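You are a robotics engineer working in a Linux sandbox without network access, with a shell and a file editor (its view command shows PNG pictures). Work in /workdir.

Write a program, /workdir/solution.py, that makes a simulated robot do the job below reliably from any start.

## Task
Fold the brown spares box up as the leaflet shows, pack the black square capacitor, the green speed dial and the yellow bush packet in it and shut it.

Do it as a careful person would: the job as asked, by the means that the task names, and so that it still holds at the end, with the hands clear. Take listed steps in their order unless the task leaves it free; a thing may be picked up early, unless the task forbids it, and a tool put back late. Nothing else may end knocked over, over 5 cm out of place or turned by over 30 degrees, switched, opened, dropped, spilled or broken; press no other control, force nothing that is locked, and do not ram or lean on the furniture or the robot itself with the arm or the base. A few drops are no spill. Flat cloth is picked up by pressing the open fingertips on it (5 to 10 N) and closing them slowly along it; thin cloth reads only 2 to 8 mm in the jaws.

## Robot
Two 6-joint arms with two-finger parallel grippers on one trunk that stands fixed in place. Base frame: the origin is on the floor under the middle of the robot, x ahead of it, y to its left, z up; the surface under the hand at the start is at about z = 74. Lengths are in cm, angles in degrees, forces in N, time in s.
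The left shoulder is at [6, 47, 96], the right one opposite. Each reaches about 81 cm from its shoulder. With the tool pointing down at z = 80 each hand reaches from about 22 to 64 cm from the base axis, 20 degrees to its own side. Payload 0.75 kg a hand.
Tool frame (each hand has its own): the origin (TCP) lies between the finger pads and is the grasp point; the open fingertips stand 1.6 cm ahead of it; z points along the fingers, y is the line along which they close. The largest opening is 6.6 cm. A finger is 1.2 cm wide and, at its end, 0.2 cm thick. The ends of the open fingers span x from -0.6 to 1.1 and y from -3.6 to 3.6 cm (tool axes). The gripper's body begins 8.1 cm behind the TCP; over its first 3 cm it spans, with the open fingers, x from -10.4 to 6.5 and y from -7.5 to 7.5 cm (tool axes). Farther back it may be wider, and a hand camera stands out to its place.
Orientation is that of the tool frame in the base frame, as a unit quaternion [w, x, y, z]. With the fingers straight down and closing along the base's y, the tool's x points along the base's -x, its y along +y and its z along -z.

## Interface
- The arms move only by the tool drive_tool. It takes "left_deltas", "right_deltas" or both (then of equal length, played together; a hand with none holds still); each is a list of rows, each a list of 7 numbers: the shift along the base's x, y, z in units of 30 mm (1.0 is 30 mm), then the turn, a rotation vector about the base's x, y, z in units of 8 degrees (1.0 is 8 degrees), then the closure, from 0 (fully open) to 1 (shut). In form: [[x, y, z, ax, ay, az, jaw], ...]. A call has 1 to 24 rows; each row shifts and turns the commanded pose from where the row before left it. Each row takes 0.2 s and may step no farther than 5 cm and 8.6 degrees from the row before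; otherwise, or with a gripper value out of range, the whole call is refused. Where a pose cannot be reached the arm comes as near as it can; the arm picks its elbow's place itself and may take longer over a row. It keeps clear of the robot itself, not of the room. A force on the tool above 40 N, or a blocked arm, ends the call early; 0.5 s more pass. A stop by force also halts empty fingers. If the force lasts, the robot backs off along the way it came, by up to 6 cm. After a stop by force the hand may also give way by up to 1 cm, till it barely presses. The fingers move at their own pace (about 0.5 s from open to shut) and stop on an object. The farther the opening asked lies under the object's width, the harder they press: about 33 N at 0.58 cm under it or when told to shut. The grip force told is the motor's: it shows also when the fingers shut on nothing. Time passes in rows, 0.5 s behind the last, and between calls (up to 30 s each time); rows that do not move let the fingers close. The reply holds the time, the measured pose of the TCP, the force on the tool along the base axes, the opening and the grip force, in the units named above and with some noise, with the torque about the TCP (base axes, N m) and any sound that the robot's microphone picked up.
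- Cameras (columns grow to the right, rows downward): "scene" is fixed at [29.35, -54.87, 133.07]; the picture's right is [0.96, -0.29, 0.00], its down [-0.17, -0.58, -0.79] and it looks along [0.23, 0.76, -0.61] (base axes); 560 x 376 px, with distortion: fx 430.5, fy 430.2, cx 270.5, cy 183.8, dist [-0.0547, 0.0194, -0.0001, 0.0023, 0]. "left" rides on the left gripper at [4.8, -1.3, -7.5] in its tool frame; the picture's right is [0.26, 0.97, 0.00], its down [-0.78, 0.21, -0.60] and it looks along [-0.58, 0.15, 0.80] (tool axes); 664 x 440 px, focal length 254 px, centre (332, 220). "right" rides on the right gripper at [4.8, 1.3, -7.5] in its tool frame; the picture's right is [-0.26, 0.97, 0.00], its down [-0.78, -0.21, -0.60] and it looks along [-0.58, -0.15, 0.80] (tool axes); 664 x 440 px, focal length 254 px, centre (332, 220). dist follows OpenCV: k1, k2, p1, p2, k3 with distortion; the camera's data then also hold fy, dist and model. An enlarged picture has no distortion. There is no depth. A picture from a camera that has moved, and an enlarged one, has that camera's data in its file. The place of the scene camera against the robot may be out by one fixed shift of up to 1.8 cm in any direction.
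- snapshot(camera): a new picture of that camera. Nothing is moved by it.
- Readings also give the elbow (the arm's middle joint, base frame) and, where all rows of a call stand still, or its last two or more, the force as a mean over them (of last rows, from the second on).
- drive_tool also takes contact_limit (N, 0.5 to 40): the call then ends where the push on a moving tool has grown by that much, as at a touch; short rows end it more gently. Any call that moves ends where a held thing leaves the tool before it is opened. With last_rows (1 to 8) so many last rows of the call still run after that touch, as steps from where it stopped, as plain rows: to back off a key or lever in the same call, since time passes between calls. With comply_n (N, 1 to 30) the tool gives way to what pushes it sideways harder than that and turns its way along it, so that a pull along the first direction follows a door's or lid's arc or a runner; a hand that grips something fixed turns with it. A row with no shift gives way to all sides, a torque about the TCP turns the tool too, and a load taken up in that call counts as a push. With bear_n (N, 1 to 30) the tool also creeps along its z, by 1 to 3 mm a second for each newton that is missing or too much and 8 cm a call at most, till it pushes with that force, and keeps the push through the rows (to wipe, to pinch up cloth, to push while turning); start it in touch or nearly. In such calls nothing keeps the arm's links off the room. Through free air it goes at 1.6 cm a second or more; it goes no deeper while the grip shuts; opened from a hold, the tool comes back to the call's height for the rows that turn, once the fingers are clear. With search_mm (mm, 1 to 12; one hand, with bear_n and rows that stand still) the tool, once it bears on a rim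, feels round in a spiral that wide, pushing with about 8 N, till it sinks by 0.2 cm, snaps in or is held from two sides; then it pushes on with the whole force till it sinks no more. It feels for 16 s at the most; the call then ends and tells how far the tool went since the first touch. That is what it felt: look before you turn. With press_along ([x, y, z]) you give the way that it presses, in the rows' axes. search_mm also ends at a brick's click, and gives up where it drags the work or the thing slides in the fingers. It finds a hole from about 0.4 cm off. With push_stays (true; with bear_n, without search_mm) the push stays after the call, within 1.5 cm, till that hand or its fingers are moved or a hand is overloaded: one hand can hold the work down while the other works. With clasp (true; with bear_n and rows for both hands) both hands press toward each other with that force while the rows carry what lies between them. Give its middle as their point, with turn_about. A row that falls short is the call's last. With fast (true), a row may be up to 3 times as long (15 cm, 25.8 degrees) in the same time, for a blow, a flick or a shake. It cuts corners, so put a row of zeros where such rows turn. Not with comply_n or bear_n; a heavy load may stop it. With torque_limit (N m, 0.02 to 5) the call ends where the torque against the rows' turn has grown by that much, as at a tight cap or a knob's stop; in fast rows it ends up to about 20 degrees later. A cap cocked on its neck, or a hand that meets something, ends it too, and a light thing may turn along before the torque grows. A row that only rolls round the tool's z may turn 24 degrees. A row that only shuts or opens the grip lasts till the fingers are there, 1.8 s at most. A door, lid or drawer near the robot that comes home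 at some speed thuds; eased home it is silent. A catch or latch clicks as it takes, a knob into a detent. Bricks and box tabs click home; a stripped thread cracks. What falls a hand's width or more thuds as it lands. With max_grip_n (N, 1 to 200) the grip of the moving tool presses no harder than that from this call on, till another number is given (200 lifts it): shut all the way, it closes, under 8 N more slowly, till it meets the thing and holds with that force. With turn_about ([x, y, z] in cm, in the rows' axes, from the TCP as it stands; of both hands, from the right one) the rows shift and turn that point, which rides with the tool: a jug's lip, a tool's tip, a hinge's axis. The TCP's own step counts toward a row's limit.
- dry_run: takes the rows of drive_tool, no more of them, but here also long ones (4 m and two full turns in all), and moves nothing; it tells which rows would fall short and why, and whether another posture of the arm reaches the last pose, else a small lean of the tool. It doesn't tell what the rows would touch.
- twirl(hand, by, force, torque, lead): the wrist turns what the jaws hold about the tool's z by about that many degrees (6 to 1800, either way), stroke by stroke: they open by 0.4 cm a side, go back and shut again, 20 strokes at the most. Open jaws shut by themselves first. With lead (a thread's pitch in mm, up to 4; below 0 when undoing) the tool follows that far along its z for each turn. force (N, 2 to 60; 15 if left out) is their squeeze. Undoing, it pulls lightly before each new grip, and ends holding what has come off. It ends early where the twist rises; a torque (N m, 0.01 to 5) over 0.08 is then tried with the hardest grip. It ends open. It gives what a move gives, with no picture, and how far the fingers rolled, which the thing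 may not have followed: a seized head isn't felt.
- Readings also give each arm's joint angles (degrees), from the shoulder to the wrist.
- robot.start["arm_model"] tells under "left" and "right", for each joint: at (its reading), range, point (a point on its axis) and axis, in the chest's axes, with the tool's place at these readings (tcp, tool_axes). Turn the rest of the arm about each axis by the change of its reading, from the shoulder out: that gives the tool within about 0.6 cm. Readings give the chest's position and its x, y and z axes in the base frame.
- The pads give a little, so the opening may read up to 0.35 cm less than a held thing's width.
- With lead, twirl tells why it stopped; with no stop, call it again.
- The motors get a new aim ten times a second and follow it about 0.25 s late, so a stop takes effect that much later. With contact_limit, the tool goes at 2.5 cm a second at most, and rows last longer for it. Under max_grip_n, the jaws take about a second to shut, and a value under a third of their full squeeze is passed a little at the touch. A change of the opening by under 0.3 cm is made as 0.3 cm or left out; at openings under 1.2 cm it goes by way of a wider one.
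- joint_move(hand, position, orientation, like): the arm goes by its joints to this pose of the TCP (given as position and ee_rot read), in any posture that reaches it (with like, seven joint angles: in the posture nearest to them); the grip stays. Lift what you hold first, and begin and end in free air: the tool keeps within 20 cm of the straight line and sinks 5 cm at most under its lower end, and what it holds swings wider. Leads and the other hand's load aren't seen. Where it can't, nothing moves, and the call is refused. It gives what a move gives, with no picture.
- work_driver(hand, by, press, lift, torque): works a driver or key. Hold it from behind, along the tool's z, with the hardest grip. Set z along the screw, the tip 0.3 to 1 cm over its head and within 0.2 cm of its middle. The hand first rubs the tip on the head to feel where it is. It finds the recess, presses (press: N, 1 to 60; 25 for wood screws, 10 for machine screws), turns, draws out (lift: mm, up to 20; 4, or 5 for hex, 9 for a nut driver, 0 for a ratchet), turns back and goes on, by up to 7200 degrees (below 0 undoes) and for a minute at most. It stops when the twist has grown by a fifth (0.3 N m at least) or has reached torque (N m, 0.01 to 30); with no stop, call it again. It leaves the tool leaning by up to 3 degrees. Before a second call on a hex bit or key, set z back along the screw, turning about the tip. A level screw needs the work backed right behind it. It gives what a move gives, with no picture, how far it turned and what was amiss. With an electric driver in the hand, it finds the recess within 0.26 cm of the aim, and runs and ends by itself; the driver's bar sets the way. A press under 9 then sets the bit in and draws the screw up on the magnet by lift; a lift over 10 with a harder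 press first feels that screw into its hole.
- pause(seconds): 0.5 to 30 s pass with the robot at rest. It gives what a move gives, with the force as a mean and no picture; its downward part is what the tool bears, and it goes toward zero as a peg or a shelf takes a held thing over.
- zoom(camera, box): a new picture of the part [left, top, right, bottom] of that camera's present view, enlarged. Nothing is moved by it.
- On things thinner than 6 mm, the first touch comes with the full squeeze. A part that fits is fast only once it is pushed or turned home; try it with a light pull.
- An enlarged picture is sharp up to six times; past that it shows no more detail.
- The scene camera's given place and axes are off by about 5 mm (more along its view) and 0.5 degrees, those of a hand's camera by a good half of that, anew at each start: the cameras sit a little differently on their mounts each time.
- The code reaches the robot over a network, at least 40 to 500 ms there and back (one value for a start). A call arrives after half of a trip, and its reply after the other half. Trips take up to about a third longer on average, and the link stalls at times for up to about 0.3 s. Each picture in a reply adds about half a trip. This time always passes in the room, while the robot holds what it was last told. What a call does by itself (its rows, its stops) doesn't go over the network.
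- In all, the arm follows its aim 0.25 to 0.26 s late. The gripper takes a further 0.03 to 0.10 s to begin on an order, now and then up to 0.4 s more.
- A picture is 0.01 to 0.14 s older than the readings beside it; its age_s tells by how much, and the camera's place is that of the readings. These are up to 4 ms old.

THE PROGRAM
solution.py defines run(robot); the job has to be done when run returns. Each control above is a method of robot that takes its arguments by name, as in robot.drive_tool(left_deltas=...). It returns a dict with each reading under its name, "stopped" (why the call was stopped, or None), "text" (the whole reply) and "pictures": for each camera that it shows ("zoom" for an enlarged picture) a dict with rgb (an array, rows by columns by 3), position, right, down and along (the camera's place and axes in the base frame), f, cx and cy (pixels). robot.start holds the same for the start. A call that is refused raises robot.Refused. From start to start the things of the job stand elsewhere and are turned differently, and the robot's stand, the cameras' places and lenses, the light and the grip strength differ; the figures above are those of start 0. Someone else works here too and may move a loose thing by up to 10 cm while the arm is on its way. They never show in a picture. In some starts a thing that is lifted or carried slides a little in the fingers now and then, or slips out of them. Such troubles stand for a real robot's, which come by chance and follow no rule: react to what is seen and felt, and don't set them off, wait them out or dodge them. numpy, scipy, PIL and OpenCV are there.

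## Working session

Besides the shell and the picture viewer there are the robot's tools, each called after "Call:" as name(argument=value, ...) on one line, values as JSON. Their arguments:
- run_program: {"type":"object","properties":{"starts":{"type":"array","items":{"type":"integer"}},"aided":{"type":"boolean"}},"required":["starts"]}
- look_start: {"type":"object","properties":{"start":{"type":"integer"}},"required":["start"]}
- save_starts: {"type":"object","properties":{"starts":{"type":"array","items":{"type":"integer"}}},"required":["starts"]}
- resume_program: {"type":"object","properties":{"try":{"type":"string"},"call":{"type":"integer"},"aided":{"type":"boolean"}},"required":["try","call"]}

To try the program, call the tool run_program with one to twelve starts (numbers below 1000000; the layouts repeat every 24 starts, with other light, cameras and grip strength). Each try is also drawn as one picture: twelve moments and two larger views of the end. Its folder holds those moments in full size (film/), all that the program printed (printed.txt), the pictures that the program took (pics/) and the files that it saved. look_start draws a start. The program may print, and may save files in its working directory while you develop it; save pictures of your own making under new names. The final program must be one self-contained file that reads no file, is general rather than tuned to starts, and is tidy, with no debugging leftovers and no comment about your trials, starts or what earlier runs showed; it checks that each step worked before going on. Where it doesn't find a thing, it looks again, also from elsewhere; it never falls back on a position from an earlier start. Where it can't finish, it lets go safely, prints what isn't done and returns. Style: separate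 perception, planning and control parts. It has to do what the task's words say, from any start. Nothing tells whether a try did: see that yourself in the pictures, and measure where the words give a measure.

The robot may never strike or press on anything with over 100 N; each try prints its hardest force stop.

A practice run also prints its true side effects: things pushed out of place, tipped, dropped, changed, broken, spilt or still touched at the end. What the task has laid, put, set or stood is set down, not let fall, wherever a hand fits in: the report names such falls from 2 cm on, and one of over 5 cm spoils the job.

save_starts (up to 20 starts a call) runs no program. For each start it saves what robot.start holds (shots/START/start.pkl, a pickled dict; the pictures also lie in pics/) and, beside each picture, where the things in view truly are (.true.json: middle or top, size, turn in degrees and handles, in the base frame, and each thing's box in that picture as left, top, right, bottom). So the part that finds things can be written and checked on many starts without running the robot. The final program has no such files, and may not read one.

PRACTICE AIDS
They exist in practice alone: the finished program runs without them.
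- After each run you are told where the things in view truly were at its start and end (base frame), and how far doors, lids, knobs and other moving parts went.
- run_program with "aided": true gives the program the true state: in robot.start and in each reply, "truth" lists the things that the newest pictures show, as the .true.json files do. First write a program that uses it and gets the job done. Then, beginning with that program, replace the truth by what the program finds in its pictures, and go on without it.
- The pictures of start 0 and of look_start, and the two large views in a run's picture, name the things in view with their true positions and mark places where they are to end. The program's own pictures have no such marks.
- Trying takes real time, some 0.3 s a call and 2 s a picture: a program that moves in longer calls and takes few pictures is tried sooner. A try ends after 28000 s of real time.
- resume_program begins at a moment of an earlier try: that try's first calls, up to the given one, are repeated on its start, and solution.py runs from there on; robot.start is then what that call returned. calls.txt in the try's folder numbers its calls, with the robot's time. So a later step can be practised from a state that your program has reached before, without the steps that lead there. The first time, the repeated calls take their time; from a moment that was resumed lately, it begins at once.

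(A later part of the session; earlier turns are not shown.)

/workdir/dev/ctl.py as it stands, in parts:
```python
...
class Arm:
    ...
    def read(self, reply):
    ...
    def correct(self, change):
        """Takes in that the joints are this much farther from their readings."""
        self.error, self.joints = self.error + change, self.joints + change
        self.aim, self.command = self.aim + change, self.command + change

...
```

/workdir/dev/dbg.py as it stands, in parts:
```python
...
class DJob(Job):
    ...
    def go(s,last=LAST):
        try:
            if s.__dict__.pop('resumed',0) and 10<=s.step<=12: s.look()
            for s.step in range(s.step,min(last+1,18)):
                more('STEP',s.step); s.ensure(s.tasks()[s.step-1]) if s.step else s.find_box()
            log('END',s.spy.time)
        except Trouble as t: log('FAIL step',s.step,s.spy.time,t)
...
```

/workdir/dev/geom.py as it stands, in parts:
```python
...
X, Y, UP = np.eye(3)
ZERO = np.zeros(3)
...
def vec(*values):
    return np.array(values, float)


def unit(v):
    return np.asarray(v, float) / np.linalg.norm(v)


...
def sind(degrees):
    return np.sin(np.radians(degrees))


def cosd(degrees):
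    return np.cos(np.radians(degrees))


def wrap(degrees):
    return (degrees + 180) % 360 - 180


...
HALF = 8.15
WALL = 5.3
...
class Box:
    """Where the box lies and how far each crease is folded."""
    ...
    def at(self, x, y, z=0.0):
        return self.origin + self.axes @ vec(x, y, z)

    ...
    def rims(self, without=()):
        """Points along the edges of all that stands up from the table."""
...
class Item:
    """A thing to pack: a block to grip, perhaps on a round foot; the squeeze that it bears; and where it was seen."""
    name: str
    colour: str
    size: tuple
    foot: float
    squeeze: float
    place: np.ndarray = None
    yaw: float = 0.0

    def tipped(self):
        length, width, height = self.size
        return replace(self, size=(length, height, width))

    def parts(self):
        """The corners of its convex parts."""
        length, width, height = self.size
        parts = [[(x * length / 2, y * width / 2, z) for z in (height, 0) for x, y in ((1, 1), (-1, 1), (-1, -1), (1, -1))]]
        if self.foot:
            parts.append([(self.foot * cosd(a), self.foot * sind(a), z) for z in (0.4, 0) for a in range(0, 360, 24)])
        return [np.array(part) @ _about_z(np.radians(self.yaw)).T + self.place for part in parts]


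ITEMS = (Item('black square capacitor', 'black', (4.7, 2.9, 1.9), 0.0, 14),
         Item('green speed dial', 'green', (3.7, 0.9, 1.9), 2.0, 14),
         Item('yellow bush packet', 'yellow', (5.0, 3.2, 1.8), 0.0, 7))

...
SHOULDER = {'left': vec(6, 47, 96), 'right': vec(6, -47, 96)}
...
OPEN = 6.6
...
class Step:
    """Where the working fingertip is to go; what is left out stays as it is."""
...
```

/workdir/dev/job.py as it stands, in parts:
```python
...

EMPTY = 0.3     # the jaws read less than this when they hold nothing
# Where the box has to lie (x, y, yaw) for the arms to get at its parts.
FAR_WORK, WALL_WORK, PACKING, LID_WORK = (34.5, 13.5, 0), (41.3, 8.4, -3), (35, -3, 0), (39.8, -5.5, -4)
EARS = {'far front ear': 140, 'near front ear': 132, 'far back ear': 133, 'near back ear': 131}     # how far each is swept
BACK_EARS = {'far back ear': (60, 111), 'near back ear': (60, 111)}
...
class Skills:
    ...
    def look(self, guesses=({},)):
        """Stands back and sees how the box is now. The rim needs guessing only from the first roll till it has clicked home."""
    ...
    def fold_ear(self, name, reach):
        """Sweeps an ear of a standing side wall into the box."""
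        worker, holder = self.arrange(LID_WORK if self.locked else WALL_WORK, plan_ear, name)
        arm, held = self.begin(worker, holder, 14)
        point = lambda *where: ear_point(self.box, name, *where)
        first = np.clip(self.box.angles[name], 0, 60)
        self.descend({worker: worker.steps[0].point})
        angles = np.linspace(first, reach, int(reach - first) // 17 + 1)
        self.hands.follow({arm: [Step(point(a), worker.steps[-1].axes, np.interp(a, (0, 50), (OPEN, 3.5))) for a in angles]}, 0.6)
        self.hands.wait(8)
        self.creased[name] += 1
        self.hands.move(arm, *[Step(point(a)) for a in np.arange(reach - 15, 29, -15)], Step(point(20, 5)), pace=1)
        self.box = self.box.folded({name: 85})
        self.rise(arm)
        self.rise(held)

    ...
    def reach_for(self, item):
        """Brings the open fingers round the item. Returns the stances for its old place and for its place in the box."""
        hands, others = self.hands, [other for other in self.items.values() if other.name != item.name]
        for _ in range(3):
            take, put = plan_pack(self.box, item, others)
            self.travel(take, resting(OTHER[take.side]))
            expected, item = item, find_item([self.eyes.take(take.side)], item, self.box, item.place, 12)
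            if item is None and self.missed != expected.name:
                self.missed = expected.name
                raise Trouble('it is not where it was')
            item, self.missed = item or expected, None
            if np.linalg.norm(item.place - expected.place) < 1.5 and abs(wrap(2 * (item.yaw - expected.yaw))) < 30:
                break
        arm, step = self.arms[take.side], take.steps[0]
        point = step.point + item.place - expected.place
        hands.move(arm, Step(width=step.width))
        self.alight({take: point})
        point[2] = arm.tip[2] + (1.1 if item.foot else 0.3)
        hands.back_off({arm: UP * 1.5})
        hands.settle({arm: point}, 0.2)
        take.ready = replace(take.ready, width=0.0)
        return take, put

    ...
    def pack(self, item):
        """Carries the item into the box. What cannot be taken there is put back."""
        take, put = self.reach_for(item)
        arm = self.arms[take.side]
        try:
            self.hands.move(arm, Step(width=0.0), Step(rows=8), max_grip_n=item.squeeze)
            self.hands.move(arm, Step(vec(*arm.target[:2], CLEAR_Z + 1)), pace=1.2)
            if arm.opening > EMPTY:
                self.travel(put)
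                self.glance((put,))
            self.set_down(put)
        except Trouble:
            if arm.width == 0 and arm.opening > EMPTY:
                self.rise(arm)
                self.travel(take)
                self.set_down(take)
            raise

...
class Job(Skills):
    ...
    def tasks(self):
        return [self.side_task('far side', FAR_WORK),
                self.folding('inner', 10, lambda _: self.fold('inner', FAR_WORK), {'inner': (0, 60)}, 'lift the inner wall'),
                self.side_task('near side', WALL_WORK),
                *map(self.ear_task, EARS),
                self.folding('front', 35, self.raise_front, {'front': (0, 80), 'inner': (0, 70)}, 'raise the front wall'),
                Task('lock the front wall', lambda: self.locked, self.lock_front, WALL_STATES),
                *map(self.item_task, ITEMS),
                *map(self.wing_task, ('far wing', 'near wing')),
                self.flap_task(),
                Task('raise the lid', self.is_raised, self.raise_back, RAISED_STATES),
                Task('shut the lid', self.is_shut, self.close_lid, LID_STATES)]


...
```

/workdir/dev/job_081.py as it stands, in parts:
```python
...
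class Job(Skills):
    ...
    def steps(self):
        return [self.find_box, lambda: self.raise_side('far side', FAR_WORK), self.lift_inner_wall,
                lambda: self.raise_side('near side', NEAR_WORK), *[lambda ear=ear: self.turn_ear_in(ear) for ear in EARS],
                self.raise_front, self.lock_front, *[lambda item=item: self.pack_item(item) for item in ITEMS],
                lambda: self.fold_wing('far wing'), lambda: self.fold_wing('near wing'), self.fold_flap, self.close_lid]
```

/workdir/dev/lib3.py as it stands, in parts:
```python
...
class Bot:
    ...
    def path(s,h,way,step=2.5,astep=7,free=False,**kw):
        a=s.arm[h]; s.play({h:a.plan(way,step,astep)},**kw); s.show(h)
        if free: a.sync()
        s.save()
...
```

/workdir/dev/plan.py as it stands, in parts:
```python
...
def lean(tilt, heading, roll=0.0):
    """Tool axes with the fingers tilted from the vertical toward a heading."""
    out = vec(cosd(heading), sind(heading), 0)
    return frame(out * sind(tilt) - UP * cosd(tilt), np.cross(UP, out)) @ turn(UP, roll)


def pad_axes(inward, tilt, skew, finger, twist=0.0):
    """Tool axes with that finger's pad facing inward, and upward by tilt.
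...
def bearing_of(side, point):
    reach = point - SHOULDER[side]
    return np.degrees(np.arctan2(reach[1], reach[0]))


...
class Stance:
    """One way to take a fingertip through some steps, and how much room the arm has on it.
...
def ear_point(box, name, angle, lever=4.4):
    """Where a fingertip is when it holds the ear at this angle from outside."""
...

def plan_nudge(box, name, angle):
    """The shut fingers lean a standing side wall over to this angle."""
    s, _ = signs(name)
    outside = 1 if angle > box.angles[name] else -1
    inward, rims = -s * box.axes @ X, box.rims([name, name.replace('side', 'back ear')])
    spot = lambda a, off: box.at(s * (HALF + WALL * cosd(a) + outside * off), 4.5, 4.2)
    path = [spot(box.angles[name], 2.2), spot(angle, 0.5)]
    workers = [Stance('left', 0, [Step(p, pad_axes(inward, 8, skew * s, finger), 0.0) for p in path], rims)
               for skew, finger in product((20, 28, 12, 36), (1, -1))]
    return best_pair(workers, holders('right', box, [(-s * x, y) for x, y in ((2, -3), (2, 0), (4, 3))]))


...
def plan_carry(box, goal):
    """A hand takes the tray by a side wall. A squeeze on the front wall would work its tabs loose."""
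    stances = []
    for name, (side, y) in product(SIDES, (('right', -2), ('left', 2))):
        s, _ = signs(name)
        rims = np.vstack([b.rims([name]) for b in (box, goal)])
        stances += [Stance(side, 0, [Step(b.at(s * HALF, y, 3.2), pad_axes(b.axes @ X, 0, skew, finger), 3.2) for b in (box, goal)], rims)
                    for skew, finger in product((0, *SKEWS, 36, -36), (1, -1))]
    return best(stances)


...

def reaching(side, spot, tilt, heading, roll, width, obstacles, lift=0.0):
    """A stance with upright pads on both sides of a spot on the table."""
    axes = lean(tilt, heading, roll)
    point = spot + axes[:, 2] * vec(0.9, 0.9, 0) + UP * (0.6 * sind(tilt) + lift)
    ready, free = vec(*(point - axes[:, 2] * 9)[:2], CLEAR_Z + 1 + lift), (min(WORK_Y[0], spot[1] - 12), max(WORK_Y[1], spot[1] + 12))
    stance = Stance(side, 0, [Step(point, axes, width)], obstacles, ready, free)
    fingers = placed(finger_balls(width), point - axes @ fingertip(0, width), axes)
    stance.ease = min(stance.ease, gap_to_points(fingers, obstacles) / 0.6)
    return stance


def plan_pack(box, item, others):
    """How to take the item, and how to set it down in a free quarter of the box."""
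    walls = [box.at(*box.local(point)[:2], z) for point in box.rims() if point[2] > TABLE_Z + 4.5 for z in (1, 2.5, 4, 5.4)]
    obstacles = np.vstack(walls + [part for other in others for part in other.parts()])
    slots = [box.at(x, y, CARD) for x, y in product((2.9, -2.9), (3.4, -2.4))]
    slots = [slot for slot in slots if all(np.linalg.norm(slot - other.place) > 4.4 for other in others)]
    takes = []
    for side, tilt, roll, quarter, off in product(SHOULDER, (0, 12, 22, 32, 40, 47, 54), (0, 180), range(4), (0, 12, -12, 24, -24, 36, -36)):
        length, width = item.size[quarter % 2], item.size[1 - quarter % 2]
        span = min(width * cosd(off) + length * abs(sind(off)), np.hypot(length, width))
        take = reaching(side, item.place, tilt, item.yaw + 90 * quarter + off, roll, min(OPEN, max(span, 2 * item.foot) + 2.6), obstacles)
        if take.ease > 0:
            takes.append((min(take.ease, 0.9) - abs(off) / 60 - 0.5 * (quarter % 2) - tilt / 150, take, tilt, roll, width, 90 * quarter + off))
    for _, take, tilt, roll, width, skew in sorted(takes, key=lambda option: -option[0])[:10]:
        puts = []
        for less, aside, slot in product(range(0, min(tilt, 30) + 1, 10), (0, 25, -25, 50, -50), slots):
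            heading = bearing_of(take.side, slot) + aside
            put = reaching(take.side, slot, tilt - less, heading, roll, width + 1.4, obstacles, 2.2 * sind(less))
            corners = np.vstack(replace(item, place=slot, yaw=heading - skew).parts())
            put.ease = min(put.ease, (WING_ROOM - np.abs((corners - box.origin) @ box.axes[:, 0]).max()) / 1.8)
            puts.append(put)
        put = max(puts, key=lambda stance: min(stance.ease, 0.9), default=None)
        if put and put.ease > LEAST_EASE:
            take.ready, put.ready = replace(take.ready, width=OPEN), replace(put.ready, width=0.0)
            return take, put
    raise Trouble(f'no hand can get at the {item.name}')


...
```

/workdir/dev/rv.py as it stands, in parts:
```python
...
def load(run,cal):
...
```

```bash
cd /workdir/dev; cat ed.py; cat > e17.py <<'E'
def sub(f,a,b):
    s=open(f).read(); assert s.count(a)==1,(f,a,s.count(a)); open(f,'w').write(s.replace(a,b))
sub('geom.py','''a block to grip, perhaps on a round foot; the squeeze that it bears; and where it was seen."""''','''a block to grip, perhaps on a round foot, and where it was seen."""''')
sub('geom.py','    squeeze: float\n','')
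sub('geom.py','(4.7, 2.9, 1.9), 0.0, 14)','(4.7, 2.9, 1.9), 0.0)')
sub('geom.py','(3.7, 0.9, 1.9), 2.0, 14)','(3.7, 0.9, 1.9), 2.0)')
sub('geom.py','(5.0, 3.2, 1.8), 0.0, 7)','(5.0, 3.2, 1.8), 0.0)')
sub('job.py','max_grip_n=item.squeeze','max_grip_n=SQUEEZE')
sub('job.py','EMPTY = 0.3     # the jaws read less than this when they hold nothing\n','EMPTY = 0.3     # the jaws read less than this when they hold nothing\nSQUEEZE = 14    # newtons with which an item is held\n')
sub('plan.py','''def reaching(side, spot, tilt, heading, roll, width, obstacles, lift=0.0):
    """A stance with upright pads on both sides of a spot on the table."""
    axes = lean(tilt, heading, roll)
    point = spot + axes[:, 2] * vec(0.9, 0.9, 0) + UP * (0.6 * sind(tilt) + lift)
''','''def reaching(side, spot, short, tilt, heading, roll, width, obstacles, lift=0.0):
    """A stance with upright pads on both sides of a spot on the table, or this far short of it."""
    axes = lean(tilt, heading, roll)
    point = spot + vec(cosd(heading), sind(heading), 0) * (0.9 * sind(tilt) - short) + UP * (0.6 * sind(tilt) + lift)
''')
s=open('plan.py').read(); a=s.index('    takes = []\n'); b=s.index('            corners = np.vstack(replace(item, place=slot')
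s=s[:a]+'''    takes, leans = [], [(tilt, 0) for tilt in (0, 12, 22, 32, 40, 47, 54)] + list(product((40, 47, 51, 54), (0.8, 1.6)))
    for side, (tilt, short), roll, quarter, off in product(SHOULDER, leans, (0, 180), range(4), (0, 12, -12, 24, -24, 36, -36)):
        length, width, skew = item.size[quarter % 2], item.size[1 - quarter % 2], 90 * quarter + off
        span = max(min(width * cosd(off) + length * abs(sind(off)), np.hypot(length, width)), 2 * item.foot)
        take = reaching(side, item.place, short, tilt, item.yaw + skew, roll, min(OPEN, span + 2.6), obstacles)
        if take.ease > 0 and short <= max(0, length / 2 - 0.7):
            merit = min(take.ease, 0.9) - abs(off) / 60 - 0.5 * (quarter % 2) - tilt / 150 - short / 5
            takes.append((merit, take, short, tilt, roll, width, skew))
    for _, take, short, tilt, roll, width, skew in sorted(takes, key=lambda option: -option[0])[:10]:
        puts = []
        for less, aside, slot in product(range(0, min(tilt, 30) + 1, 10), (0, 25, -25, 50, -50), slots):
            heading = bearing_of(take.side, slot) + aside
            put = reaching(take.side, slot, short, tilt - less, heading, roll, width + 1.4, obstacles, (2.2 + short) * sind(less))
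'''+s[b:]
open('plan.py','w').write(s)
sub('plan.py','''        rims = np.vstack([b.rims([name]) for b in (box, goal)])
        stances += [Stance(side, 0, [Step(b.at(s * HALF, y, 3.2), pad_axes(b.axes @ X, 0, skew, finger), 3.2) for b in (box, goal)], rims)
''','''        rims, outward = np.vstack([b.rims([name]) for b in (box, goal)]), max(0, WALL * cosd(box.angles[name]))
        grip, width = (s * (HALF + 0.8 * outward), y, 3.2), min(OPEN, 3.6 + 1.5 * outward)
        stances += [Stance(side, 0, [Step(b.at(*grip), pad_axes(b.axes @ X, 0, skew, finger), width) for b in (box, goal)], rims)
''')
sub('plan.py','''def plan_nudge(box, name, angle):''','''def farthest_sweep(box, name, stance, wanted):
    """The largest angle, up to the wanted one, at which the arm can still follow the ear."""
    def reachable(angle):
        step = replace(stance.steps[-1], point=ear_point(box, name, angle))
        return Stance(stance.side, stance.finger, [step], ZERO[None], ready=step.point).ease > 0

    return next(filter(reachable, range(wanted, 110, -3)), 110)


def plan_nudge(box, name, angle):''')
sub('job.py','''        first = np.clip(self.box.angles[name], 0, 60)
''','''        first, reach = np.clip(self.box.angles[name], 0, 60), farthest_sweep(self.box, name, worker, reach)
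''')
E
python e17.py; cat > t23.py <<'E'
from plan import *
import plan_095, geom_095, time
box=Box(35.1,-3.9,0,{'far side':90,'near side':90,'front':90,'top':81,'inner':99,'near front ear':90,'far front ear':90,'near back ear':88,'far back ear':88})
cap=replace(ITEMS[0],place=vec(37.7,0.4,74.3),yaw=99); dial=replace(ITEMS[1],place=vec(38.6,-6.8,74.3),yaw=178)
for k in (2,1,0):
  for d in (66,69,71,72.6,73.5,74.5):
    o=[]; t=time.time()
    for yaw in range(5,185,20):
        it=replace(ITEMS[k],place=vec(6+d*cosd(38),-47+d*sind(38),74),yaw=yaw); s=''
        for P in (plan_095.plan_pack,plan_pack):
            try:
                a,b=P(box,it,[x for x in (cap,dial) if x.name!=it.name]); z=a.axes[:,2]; h=unit(z*vec(1,1,0)+1e-9)
                s+=f"{a.side[0]}{np.degrees(np.arccos(-z[2])):.0f}/{a.ease:.1f}/{0.9*np.hypot(*z[:2])-(a.steps[0].point-it.place)@h:.1f}".replace('-0.0','0').replace('/0.0','/0') if P is plan_pack else '+'
            except Trouble as e: s+='-'
        o.append(s)
    print(ITEMS[k].colour,d,*o,f'{(time.time()-t)/9:.1f}s')
E
python t23.py
```

```text
def sub(f,*pairs):
    s=open('/workdir/dev/'+f).read()
    for a,b in zip(pairs[::2],pairs[1::2]):
        assert s.count(a)==1,(f,s.count(a),a[:70]); s=s.replace(a,b)
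    open('/workdir/dev/'+f,'w').write(s)
def between(f,a,b,new):
    """replace from a up to (not including) b; b None = to the end"""
    s=open('/workdir/dev/'+f).read(); assert s.count(a)==1,(f,s.count(a),a); i=s.index(a); j=s.index(b,i+1) if b else len(s)
    open('/workdir/dev/'+f,'w').write(s[:i]+new+s[j:])
yellow 66 +r40/1.2/0 +r32/1.4/0 +r32/1.4/0 +r32/1.1/0 +r32/0.7/0 +r32/1.2/0 +r32/1.5/0 +r32/1.3/0 +r40/0.8/0 0.6s
yellow 69 +r40/0.9/0.8 +r40/0.9/0 +r40/1.0/0 +r40/0.9/0 +r40/0.9/0 +r40/0.9/0 +r40/1.0/0 +r40/0.8/0 +r40/0.8/0 0.6s
yellow 71 +r47/0.6/0 +r47/0.7/0.8 +r47/0.7/0 +r47/0.7/0.8 +r47/0.6/0 +r47/0.6/0 +r47/0.5/0 +r47/0.7/0.8 +r47/0.7/0.8 0.5s
yellow 72.6 +r47/0.6/1.6 +r47/0.5/1.6 +r47/0.7/1.6 +r47/0.5/1.6 +r47/0.6/1.6 +r51/0.5/0.8 +r47/0.4/0.8 +r51/0.3/0.8 +r51/0.5/1.6 0.5s
yellow 73.5 +r51/0.5/1.6 -r51/0.4/1.6 +r51/0.4/1.6 +r51/0.3/1.6 +r51/0.4/1.6 -r54/0.2/0.8 +r47/0.2/0.8 +r51/0.3/0.8 -r54/0.2/1.6 0.5s
yellow 74.5 -r54/0.2/1.6 -r54/0.1/1.6 -r54/0.2/1.6 -r54/0/1.6 -r54/0.1/1.6 -- -- -- -- 0.5s
green 66 +r40/1.2/0 +r32/1.4/0 +r32/1.4/0 +r32/1.1/0 +r32/0.7/0 +r32/1.2/0 +r32/1.5/0 +r32/1.3/0 +r40/0.8/0 0.6s
green 69 +r40/0.9/0.8 +r40/0.9/0 +r40/1.0/0 +r40/0.9/0 +r40/0.9/0 +r40/0.9/0 +r40/1.0/0 +r40/0.8/0 +r40/0.8/0 0.6s
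green 71 +r47/0.6/0 +r47/0.7/0.8 +r47/0.7/0 +r47/0.7/0.8 +r47/0.6/0 +r47/0.6/0 +r47/0.5/0 +r47/0.4/0 +r47/0.7/0.8 0.6s
green 72.6 +r51/0.5/0.8 +r51/0.4/0.8 +r47/0.4/0.8 +r51/0.3/0.8 +r51/0.5/0.8 +r54/0.2/0 +r47/0.2/0 +r54/0.1/0 +r51/0.3/0.8 0.5s
green 73.5 +r54/0.2/0.8 -r54/0.2/0.8 +r51/0.2/0.8 +r54/0.1/0.8 +r54/0.2/0.8 -- +r54/0/0 +r54/0.1/0 -r54/0/0.8 0.5s
green 74.5 -- -- -- -- -- -- -- -- -- 0.4s
black 66 +r40/1.2/0 +r32/1.4/0 +r32/1.4/0 +r32/1.1/0 +r32/0.7/0 +r32/1.2/0 +r32/1.5/0 +r32/1.3/0 +r40/0.8/0 0.6s
black 69 +r40/0.9/0.8 +r40/0.9/0 +r40/1.0/0 +r40/0.9/0 +r40/0.9/0 +r40/0.9/0 +r40/1.0/0 +r40/0.8/0 +r40/0.8/0 0.5s
black 71 +r47/0.6/0 +r47/0.7/0.8 +r47/0.7/0 +r47/0.7/0.8 +r47/0.6/0 +r47/0.6/0 +r47/0.5/0 +r47/0.4/0 +r47/0.7/0.8 0.5s
black 72.6 +r47/0.6/1.6 +r47/0.5/1.6 +r47/0.7/1.6 +r47/0.5/1.6 +r47/0.6/1.6 +r54/0.2/0 +r47/0.2/0 +r54/0.1/0 +r51/0.5/1.6 0.5s
black 73.5 +r51/0.5/1.6 -r51/0.4/1.6 +r51/0.4/1.6 +r51/0.3/1.6 +r51/0.4/1.6 -- +r54/0/0 +r54/0.1/0 -r54/0.2/1.6 0.5s
black 74.5 -r54/0.2/1.6 -r54/0.1/1.6 -r54/0.2/1.6 -r54/0/1.6 -r54/0.1/1.6 -- -- -- -- 0.5s
```

```bash
cd /workdir/dev; python - <<'E'
from ed import sub
sub('plan.py','- tilt / 150 - short / 5','- tilt / 150 - short / 3')
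sub('job.py','''            if np.linalg.norm(item.place - expected.place) < 1.5 and abs(wrap(2 * (item.yaw - expected.yaw))) < 30:
''','''            shift, spin = np.linalg.norm(item.place - expected.place), abs(wrap(2 * (item.yaw - expected.yaw))) / 2
            if shift < np.clip(2 * take.ease, 0.4, 1.5) and spin < 15:
''')
E
cat > ../solution.py <<'E'
import sys; sys.path.insert(0,'/workdir/dev')
from dbg import *
def run(robot):
    j=DJob(robot); c=pickle.load(open(sorted(glob.glob('/workdir/runs/097_start155/ck/*.pkl'))[0],'rb'))
    for side,a in j.arms.items(): a.correct(c['arms'][side]['error'])
    vars(j.eyes).update(c['eyes']); j.offset=c['job']['offset']
    j.box=Box(43.1,10.5,7,{'inner':27,'near side':90,'near front ear':-20,'near back ear':-17,'far side':74,'far front ear':83,'far back ear':-13})
    j.step=5; j.look(); j.go(9)
E
```

```text
(no output)
```

Call:
resume_program(try="096_start155", call=308, aided=true)

```text
start 155: the program ran to its end; ended at 884 s after 265 calls; force stops 0; side effects: none; picture: runs/101_start155/film.png
truly, at the start (base frame, cm): brown spares box middle [38.8, 7.9, 74.1], turned 12.0 degrees; black square capacitor middle [61.2, 13.5, 74.9], turned 157.0 degrees; brown spares box inside top [38.7, 8.0, 74.3], turned 12.0 degrees; green speed dial middle [62.4, 24.7, 74.9], turned -31.0 degrees; yellow bush packet middle [59.1, -3.0, 74.9], turned 77.0 degrees; brown spares box lid middle [34.4, 28.5, 74.1], turned to 0.0 degrees (shut 90.0, open 0.0); brown spares box right lid wing middle [43.8, 30.9, 74.1], turned to 0.0 degrees (shut 90.0, open 0.0); brown spares box lid flap middle [32.3, 38.2, 74.1], turned to 0.0 degrees (shut 90.0, open 0.0); brown spares box left front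 ear middle [30.4, -4.9, 74.1], turned to -0.0 degrees (shut 90.0, open 0.0); brown spares box front wall middle [41.0, -2.7, 74.1], turned to -0.0 degrees (shut 90.0, open 0.0); brown spares box wall top middle [41.6, -5.6, 74.1], turned to -0.0 degrees (shut 90.0, open 0.0); brown spares box inner wall middle [42.2, -8.5, 74.1], turned to -0.0 degrees (shut 90.0, open 0.0); brown spares box back wall middle [36.5, 18.5, 74.1], turned to -0.0 degrees (shut 90.0, open 0.0); brown spares box right back ear middle [47.1, 20.6, 74.1], turned to 0.0 degrees (shut 90.0, open 0.0); long spacer middle [41.8, 51.5, 78.6], turned 90.0 degrees; brown spares box left lid wing middle [24.8, 26.9, 74.1], turned to 0.0 degrees (shut 90.0, open 0.0)
truly, at the end (base frame, cm): brown spares box middle [43.1, 8.2, 74.2], turned -9.0 degrees; black square capacitor middle [61.2, 13.5, 74.9], turned 157.0 degrees; brown spares box inside top [43.1, 8.3, 74.3], turned -9.0 degrees; green speed dial middle [62.4, 24.7, 74.9], turned -31.0 degrees; yellow bush packet middle [59.1, -3.0, 74.9], turned 77.0 degrees; brown spares box wall top middle [41.9, 0.4, 79.5], turned to 80.2 degrees (shut 90.0, open 0.0); brown spares box left front ear middle [36.7, 1.2, 76.9], turned to 89.6 degrees (shut 90.0, open 0.0); brown spares box inner wall middle [41.9, 0.8, 76.9], turned to 98.9 degrees (shut 90.0, open 0.0); brown spares box front wall middle [41.8, 0.1, 76.8], turned to 89.6 degrees (shut 90.0, open 0.0); brown spares box left side middle [34.9, 9.4, 76.8], turned to 88.7 degrees (shut 90.0, open 0.0); brown spares box left back ear middle [39.0, 16.8, 76.9], turned to 87.9 degrees (shut 90.0, open 0.0); brown spares box right back ear middle [49.5, 15.3, 76.9], turned to 86.8 degrees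 (shut 90.0, open 0.0); brown spares box lid middle [46.3, 29.0, 74.1], turned to -0.0 degrees (shut 90.0, open 0.0); brown spares box back wall middle [44.7, 18.9, 74.1], turned to -0.0 degrees (shut 90.0, open 0.0); brown spares box right side middle [51.2, 6.9, 76.8], turned to 88.7 degrees (shut 90.0, open 0.0); brown spares box left lid wing middle [36.7, 30.9, 74.2], turned to 0.1 degrees (shut 90.0, open 0.0)
truly, parts that move: brown spares box lid turns from 90 (shut) to 0 (open) degrees: 0 at the start, -0.5 to 0.1 on the way, -0 at the end; brown spares box right lid wing turns from 90 (shut) to 0 (open) degrees: 0 at the start, 0 to 0.2 on the way, 0.1 at the end; brown spares box lid flap turns from 90 (shut) to 0 (open) degrees: 0 at the start, 0 to 0 on the way, -0 at the end; brown spares box left front ear turns from 90 (shut) to 0 (open) degrees: -0 at the start, -36.8 to 152.3 on the way, 89.6 at the end; brown spares box front wall turns from 90 (shut) to 0 (open) degrees: -0 at the start, -0 to 90.5 on the way, 89.6 at the end; brown spares box wall top turns from 90 (shut) to 0 (open) degrees: -0 at the start, -1.7 to 80.2 on the way, 80.2 at the end; brown spares box inner wall turns from 90 (shut) to 0 (open) degrees: -0 at the start, -0 to 131 on the way, 98.9 at the end; brown spares box back wall turns from 90 (shut) to 0 (open) degrees: -0 at the start, -1.5 to -0 on the way, -0 at the end
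```

```bash
cd /workdir/dev; ./S 101_start155 140; awk '/> carry/{f=1} f' ../runs/101_start155/more.txt | cut -c1-170 | head -22
```

```text
## runs/101_start155
start 475.6 [44.21, 26.01, 104.88]
L 479s c5 q0.98/254 (43.0,10.5,6) inner=23(+4) ns=88 nfe=-18 nbe=-18 fs=72 ffe=83 fbe=-13 
> fold_ear near front ear 132 > carry [41.3  8.4 -3. ] L 500s c18 q0.96/256 (41.3,8.9,-4) inner=23(+5) ns=88(+4) fs=88 
L 550s c49 q0.98/272 (41.6,8.9,-5) inner=23(+5) ns=78(+4) nfe=90 
> fold_ear far back ear 133 L 599s c80 q0.97/259 (41.7,9.0,-5) inner=23(+5) fs=81 fbe=87(+3) 
> fold_ear near back ear 131 L 647s c111 q0.98/266 (41.7,8.9,-5) inner=23(+5) ns=79(+5) nbe=88 
> pull L 708s c148 q0.98/240 (41.9,8.4,-6) front=45 inner=24 ns=79(+4) 
> nudge far side 97 L 744s c174 q0.98/233 (41.8,8.7,-4) ns=79(+4) fs=88 
> nudge near side 97 L 777s c199 q0.95/236 (41.9,8.9,-4) inner=24(-4) ns=89(+4) 
> roll TXT 869.8 ['heard: click, click']
L 884s c265 q0.92/244 (42.4,8.4,-9) front=90 top=80 inner=99 ffe=90 
END 883.6
> carry [41.3  8.4 -3. ]
travel l tilt12 az-83 x[ 0.1 -1.   0.2] f0 e1.9 r tilt10 az30 x[-0.9 -0.5 -0.2] f0 e4.0
  6 483.5 l[8.7 2.3 9.1] F[-4 4 1.] w6.0 r[-14.8 -39.2 25.9] F[4 2 0.] w6.6  
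G 484s c7 q0.91/70 (43.0,10.5,6) inner=23(+4) 
  8 484.8 l[9.4 2.2 4.3] F[ 1 -1 1.] w6.0  
  9 485.6 l[9.4 2.2 3.3] F[ 1 -2 3.] w6.0  
  10 488.9 l[9.1 2.2 2.9] F[-3 2 0.] w0.2  fs=90 box=(44.6,10.2,7)
  11 490.4 l[ 7.7 -0.1 2.9] F[-4 7 5.] w0.2  box=(43.1,9.0,-2)
  12 492.4 l[ 6.4 -1.5 2.3] F[-5 5 1.] w3.0  fs=88 box=(42.0,8.7,-4)
  13 494.4 l[7.8 1.7 8.4] F[ 0 -0 -2.] w3.0  
travel l tilt27 az-119 x[-0.9  0.4  0.1] f0 e3.3 r tilt23 az83 x[-0.9 -0.3 -0.2] f0 e2.1
  14 498.2 l[ 0.4 16.6 30.2] F[ 5 -1 1.] w6.6 r[-6.9 -7.9 28.6] F[-3 -4 -3.] w6.6  
L 500s c18 q0.96/256 (41.3,8.9,-4) inner=23(+5) ns=88(+4) fs=88 
travel r tilt16 az47 x[-0.  -1.  -0.2] f1 e0.7 l tilt34 az-81 x[ 0.1 -0.8  0.6] f0 e1.5
  19 504.3 r[-13.2 -11.1  9.1] F[1 1 2.] w6.6 l[1.3 3.2 9 ] F[ 1 -0 1.] w0.0  
G 504s c21 q0.95/145 (41.3,8.9,-4) inner=23(+5) ns=88(+4) 
  22 506.0 l[2 3.2 2.2] F[-3 2 2.] w0.0  
  23 506.8 l[2 3.2 1.2] F[-3 2 2.] w0.0  
  24 508.6 l[2.1 3.2 0.3] F[-4 3 4.] w0.0 b3 
  25 510.1 l[2.2 3.1 0.3] F[-5 3 6.] w0.0 b3 box=(42.1,8.6,-4)
  26 511.1 l[2.3 3 0.3] F[-2 1 9.] w0.0  box=(42.1,8.5,-4)
  27 512.1 l[2.3 3 0.3] F[-2 1 10.] w0.0  
```

```bash
cd /workdir/dev; echo 99 > last; python build.py; cp ../solution.py solution_102.py; python -c "
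import ast,sys; sys.path.insert(0,'/workdir'); import solution; print('ok')"
```

```text
unused: []
twice: set() lines 2089 widest 146
ok
```

Call:
run_program(starts=[178,186,163,164,165,166,167,168,169,170,171,172])

```text
start 178: the program ran to its end; ended at 1455 s after 921 calls; force stops 0; side effects: none; picture: runs/102_start178/film.png
truly, at the start (base frame, cm): brown spares box middle [41.6, 16.0, 74.1], turned -23.0 degrees; black square capacitor middle [64.7, 25.5, 74.9], turned 84.0 degrees; brown spares box inside top [41.7, 16.1, 74.3], turned -23.0 degrees; green speed dial middle [61.8, 10.0, 74.9], turned -155.0 degrees; yellow bush packet middle [63.3, -2.4, 74.9], turned 51.0 degrees; brown spares box inner wall middle [35.1, 0.6, 74.1], turned to -0.0 degrees (shut 90.0, open 0.0); brown spares box wall top middle [36.2, 3.3, 74.1], turned to -0.0 degrees (shut 90.0, open 0.0); brown spares box front wall middle [37.4, 6.0, 74.1], turned to -0.0 degrees (shut 90.0, open 0.0); brown spares box right front ear middle [47.4, 1.9, 74.1], turned to -0.0 degrees (shut 90.0, open 0.0); brown spares box left lid wing middle [41.0, 39.6, 74.1], turned to 0.0 degrees (shut 90.0, open 0.0); brown spares box lid middle [49.9, 35.4, 74.1], turned to 0.0 degrees (shut 90.0, open 0.0); brown spares box left back ear middle [35.9, 30.1, 74.1], turned to 0.0 degrees (shut 90.0, open 0.0); brown spares box left front ear middle [27.5, 10.3, 74.1], turned to -0.0 degrees (shut 90.0, open 0.0); long spacer middle [41.8, 56.5, 78.6], turned 90.0 degrees; brown spares box back wall middle [45.8, 26.0, 74.1], turned to -0.0 degrees (shut 90.0, open 0.0); brown spares box lid flap middle [53.7, 44.5, 74.1], turned to 0.0 degrees (shut 90.0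, open 0.0)
truly, at the end (base frame, cm): brown spares box middle [40.2, -5.2, 74.1], turned 1.0 degrees; brown spares box inside top [40.2, -5.1, 74.3], turned 1.0 degrees; brown spares box wall top middle [40.3, -13.1, 79.5], turned to 79.1 degrees (shut 90.0, open 0.0); brown spares box lid middle [40.2, -4.5, 79.1], turned to 94.7 degrees (shut 90.0, open 0.0); brown spares box inner wall middle [40.3, -12.7, 77.0], turned to 100.0 degrees (shut 90.0, open 0.0); brown spares box front wall middle [40.3, -13.4, 76.8], turned to 89.6 degrees (shut 90.0, open 0.0); brown spares box left lid wing middle [32.6, -4.9, 77.1], turned to 94.5 degrees (shut 90.0, open 0.0); brown spares box lid flap middle [40.3, -12.2, 76.6], turned to 85.1 degrees (shut 90.0, open 0.0); brown spares box left side middle [32.1, -5.4, 76.8], turned to 91.4 degrees (shut 90.0, open 0.0); brown spares box back wall middle [40.1, 3.0, 76.8], turned to 87.8 degrees (shut 90.0, open 0.0); brown spares box right side middle [48.3, -5.1, 76.8], turned to 89.7 degrees (shut 90.0, open 0.0); small folded blue t-shirt middle [45.0, -32.0, 77.1], turned -89.0 degrees; small folded grey t-shirt middle [45.3, -31.6, 75.0], turned -91.0 degrees; leaflet middle [82.3, 13.2, 87.3], turned -90.0 degrees
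truly, parts that move: brown spares box inner wall turns from 90 (shut) to 0 (open) degrees: -0 at the start, -0 to 137.6 on the way, 100 at the end; brown spares box wall top turns from 90 (shut) to 0 (open) degrees: -0 at the start, -2.6 to 80.5 on the way, 79.1 at the end; brown spares box front wall turns from 90 (shut) to 0 (open) degrees: -0 at the start, -0 to 90.5 on the way, 89.6 at the end; brown spares box right front ear turns from 90 (shut) to 0 (open) degrees: -0 at the start, -33.9 to 145.2 on the way, 89.6 at the end; brown spares box left lid wing turns from 90 (shut) to 0 (open) degrees: 0 at the start, 0 to 172 on the way, 94.5 at the end; brown spares box lid turns from 90 (shut) to 0 (open) degrees: 0 at the start, -0.4 to 94.7 on the way, 94.7 at the end; brown spares box left back ear turns from 90 (shut) to 0 (open) degrees: 0 at the start, -41.7 to 151.6 on the way, 89.5 at the end; brown spares box left front ear turns from 90 (shut) to 0 (open) degrees: -0 at the start, -41.7 to 152.8 on the way, 89.6 at the end
The box is folded, packed and shut.

start 186: the program ran to its end; ended at 1506 s after 929 calls; force stops 0; side effects: none; picture: runs/102_start186/film.png
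truly, at the start (base frame, cm): brown spares box middle [36.1, 19.3, 74.1], turned -17.0 degrees; black square capacitor middle [56.9, 13.3, 74.9], turned 2.0 degrees; brown spares box inside top [36.2, 19.4, 74.3], turned -17.0 degrees; green speed dial middle [61.8, 1.2, 74.9], turned 131.0 degrees; yellow bush packet middle [51.6, 1.0, 74.9], turned -152.0 degrees; brown spares box right lid wing middle [51.6, 37.1, 74.1], turned to 0.0 degrees (shut 90.0, open 0.0); brown spares box lid middle [42.2, 39.5, 74.1], turned to 0.0 degrees (shut 90.0, open 0.0); brown spares box right back ear middle [49.6, 26.5, 74.1], turned to 0.0 degrees (shut 90.0, open 0.0); brown spares box back wall middle [39.2, 29.7, 74.1], turned to -0.0 degrees (shut 90.0, open 0.0); brown spares box inner wall middle [31.3, 3.2, 74.1], turned to -0.0 degrees (shut 90.0, open 0.0); brown spares box wall top middle [32.2, 6.0, 74.1], turned to -0.0 degrees (shut 90.0, open 0.0); brown spares box lid flap middle [45.0, 48.9, 74.1], turned to 0.0 degrees (shut 90.0, open 0.0); brown spares box right front ear middle [43.4, 5.9, 74.1], turned to -0.0 degrees (shut 90.0, open 0.0); brown spares box left lid wing middle [32.9, 42.6, 74.1], turned to 0.0 degrees (shut 90.0, open 0.0); brown spares box front wall middle [33.0, 8.9, 74.1], turned to -0.0 degrees (shut 90.0, open 0.0); brown spares box left back ear middle [28.9, 32.7, 74.1], turned to 0.0 degrees (shut 90.0, open 0.0)
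truly, at the end (base frame, cm): brown spares box middle [40.2, -4.9, 74.1], turned 1.0 degrees; brown spares box wall top middle [40.4, -12.7, 79.5], turned to 79.9 degrees (shut 90.0, open 0.0); brown spares box lid middle [40.2, -4.2, 79.3], turned to 93.5 degrees (shut 90.0, open 0.0); brown spares box left lid wing middle [32.7, -4.6, 77.2], turned to 94.4 degrees (shut 90.0, open 0.0); brown spares box inner wall middle [40.4, -12.4, 77.0], turned to 99.2 degrees (shut 90.0, open 0.0); brown spares box lid flap middle [40.4, -11.9, 76.9], turned to 86.3 degrees (shut 90.0, open 0.0); brown spares box left side middle [32.1, -5.1, 76.8], turned to 91.4 degrees (shut 90.0, open 0.0); brown spares box front wall middle [40.4, -13.1, 76.8], turned to 89.6 degrees (shut 90.0, open 0.0); brown spares box back wall middle [40.0, 3.4, 76.8], turned to 87.7 degrees (shut 90.0, open 0.0); brown spares box right side middle [48.4, -4.7, 76.8], turned to 89.7 degrees (shut 90.0, open 0.0); small folded blue t-shirt middle [40.0, -32.0, 77.1], turned -89.0 degrees; small folded grey t-shirt middle [40.3, -31.6, 75.0], turned -91.0 degrees; leaflet middle [77.7, 14.0, 87.3], turned -90.0 degrees
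truly, parts that move: brown spares box right lid wing turns from 90 (shut) to 0 (open) degrees: 0 at the start, 0 to 172 on the way, 95 at the end; brown spares box lid turns from 90 (shut) to 0 (open) degrees: 0 at the start, -0.5 to 94.7 on the way, 93.5 at the end; brown spares box right back ear turns from 90 (shut) to 0 (open) degrees: 0 at the start, -27.5 to 154.6 on the way, 89.5 at the end; brown spares box back wall turns from 90 (shut) to 0 (open) degrees: -0 at the start, -1.6 to 90.5 on the way, 87.7 at the end; brown spares box inner wall turns from 90 (shut) to 0 (open) degrees: -0 at the start, -0 to 128.1 on the way, 99.2 at the end; brown spares box wall top turns from 90 (shut) to 0 (open) degrees: -0 at the start, -2.5 to 80.2 on the way, 79.9 at the end; brown spares box lid flap turns from 90 (shut) to 0 (open) degrees: 0 at the start, 0 to 130.4 on the way, 86.3 at the end; brown spares box right front ear turns from 90 (shut) to 0 (open) degrees: -0 at the start, -27.5 to 142.7 on the way, 89.6 at the end
While trying to lock the front wall: the box has moved
While trying to lock the front wall: the box has moved
The box is folded, packed and shut.

start 163: the program ran to its end; ended at 1434 s after 871 calls; force stops 0; side effects: none; picture: runs/102_start163/film.png
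truly, at the start (base frame, cm): brown spares box middle [42.3, 6.1, 74.1], turned -6.0 degrees; black square capacitor middle [61.2, 16.7, 74.9], turned -112.0 degrees; brown spares box inside top [42.3, 6.3, 74.3], turned -6.0 degrees; green speed dial middle [55.4, -13.1, 74.9], turned -7.0 degrees; yellow bush packet middle [62.4, 8.5, 74.9], turned 84.0 degrees; long spacer middle [41.8, 66.5, 78.6], turned 90.0 degrees; brown spares box inner wall middle [40.6, -10.6, 74.1], turned to -0.0 degrees (shut 90.0, open 0.0); brown spares box wall top middle [40.9, -7.6, 74.1], turned to -0.0 degrees (shut 90.0, open 0.0); brown spares box left front ear middle [30.4, -3.5, 74.1], turned to -0.0 degrees (shut 90.0, open 0.0); small red rotor middle [34.6, 81.5, 75.5], turned 110.0 degrees; brown spares box front wall middle [41.2, -4.7, 74.1], turned to -0.0 degrees (shut 90.0, open 0.0); long spacer middle [41.8, 61.5, 78.6], turned 90.0 degrees; long spacer middle [41.8, 56.5, 78.6], turned 90.0 degrees; brown spares box left side middle [31.5, 7.2, 74.1], turned to -0.0 degrees (shut 90.0, open 0.0); peg board middle [37.3, 59.0, 75.2], turned -90.0 degrees; brown spares box right front ear middle [51.9, -5.7, 74.1], turned to -0.0 degrees (shut 90.0, open 0.0)
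truly, at the end (base frame, cm): brown spares box inside top [40.8, -5.2, 74.3], turned 3.0 degrees; brown spares box wall top middle [41.3, -13.2, 79.5], turned to 80.6 degrees (shut 90.0, open 0.0); brown spares box lid middle [40.8, -4.6, 79.2], turned to 94.4 degrees (shut 90.0, open 0.0); brown spares box left lid wing middle [33.3, -5.3, 77.1], turned to 94.5 degrees (shut 90.0, open 0.0); brown spares box left side middle [32.8, -5.8, 76.8], turned to 91.4 degrees (shut 90.0, open 0.0); brown spares box inner wall middle [41.3, -12.8, 76.9], turned to 98.6 degrees (shut 90.0, open 0.0); brown spares box front wall middle [41.3, -13.5, 76.8], turned to 89.6 degrees (shut 90.0, open 0.0); brown spares box lid flap middle [41.3, -12.3, 76.7], turned to 85.4 degrees (shut 90.0, open 0.0); brown spares box back wall middle [40.4, 2.9, 76.8], turned to 87.8 degrees (shut 90.0, open 0.0); brown spares box right side middle [49.0, -4.9, 76.8], turned to 89.7 degrees (shut 90.0, open 0.0); small folded blue t-shirt middle [45.0, -37.0, 77.1], turned -89.0 degrees; small folded grey t-shirt middle [45.3, -36.6, 75.0], turned -91.0 degrees
truly, parts that move: brown spares box inner wall turns from 90 (shut) to 0 (open) degrees: -0 at the start, -0 to 130.4 on the way, 98.6 at the end; brown spares box wall top turns from 90 (shut) to 0 (open) degrees: -0 at the start, -1.9 to 80.8 on the way, 80.6 at the end; brown spares box left front ear turns from 90 (shut) to 0 (open) degrees: -0 at the start, -44.9 to 152.1 on the way, 89.6 at the end; brown spares box front wall turns from 90 (shut) to 0 (open) degrees: -0 at the start, -0 to 90.5 on the way, 89.6 at the end; brown spares box left side turns from 90 (shut) to 0 (open) degrees: -0 at the start, -0 to 150.9 on the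 way, 91.4 at the end; brown spares box right front ear turns from 90 (shut) to 0 (open) degrees: -0 at the start, -25.8 to 143.6 on the way, 89.6 at the end; brown spares box lid turns from 90 (shut) to 0 (open) degrees: 0 at the start, -0.5 to 94.7 on the way, 94.4 at the end; brown spares box left lid wing turns from 90 (shut) to 0 (open) degrees: 0 at the start, 0 to 172 on the way, 94.5 at the end
The box is folded, packed and shut.

start 164: the program ran to its end; ended at 1712 s after 929 calls; force stops 0; side effects: none; picture: runs/102_start164/film.png
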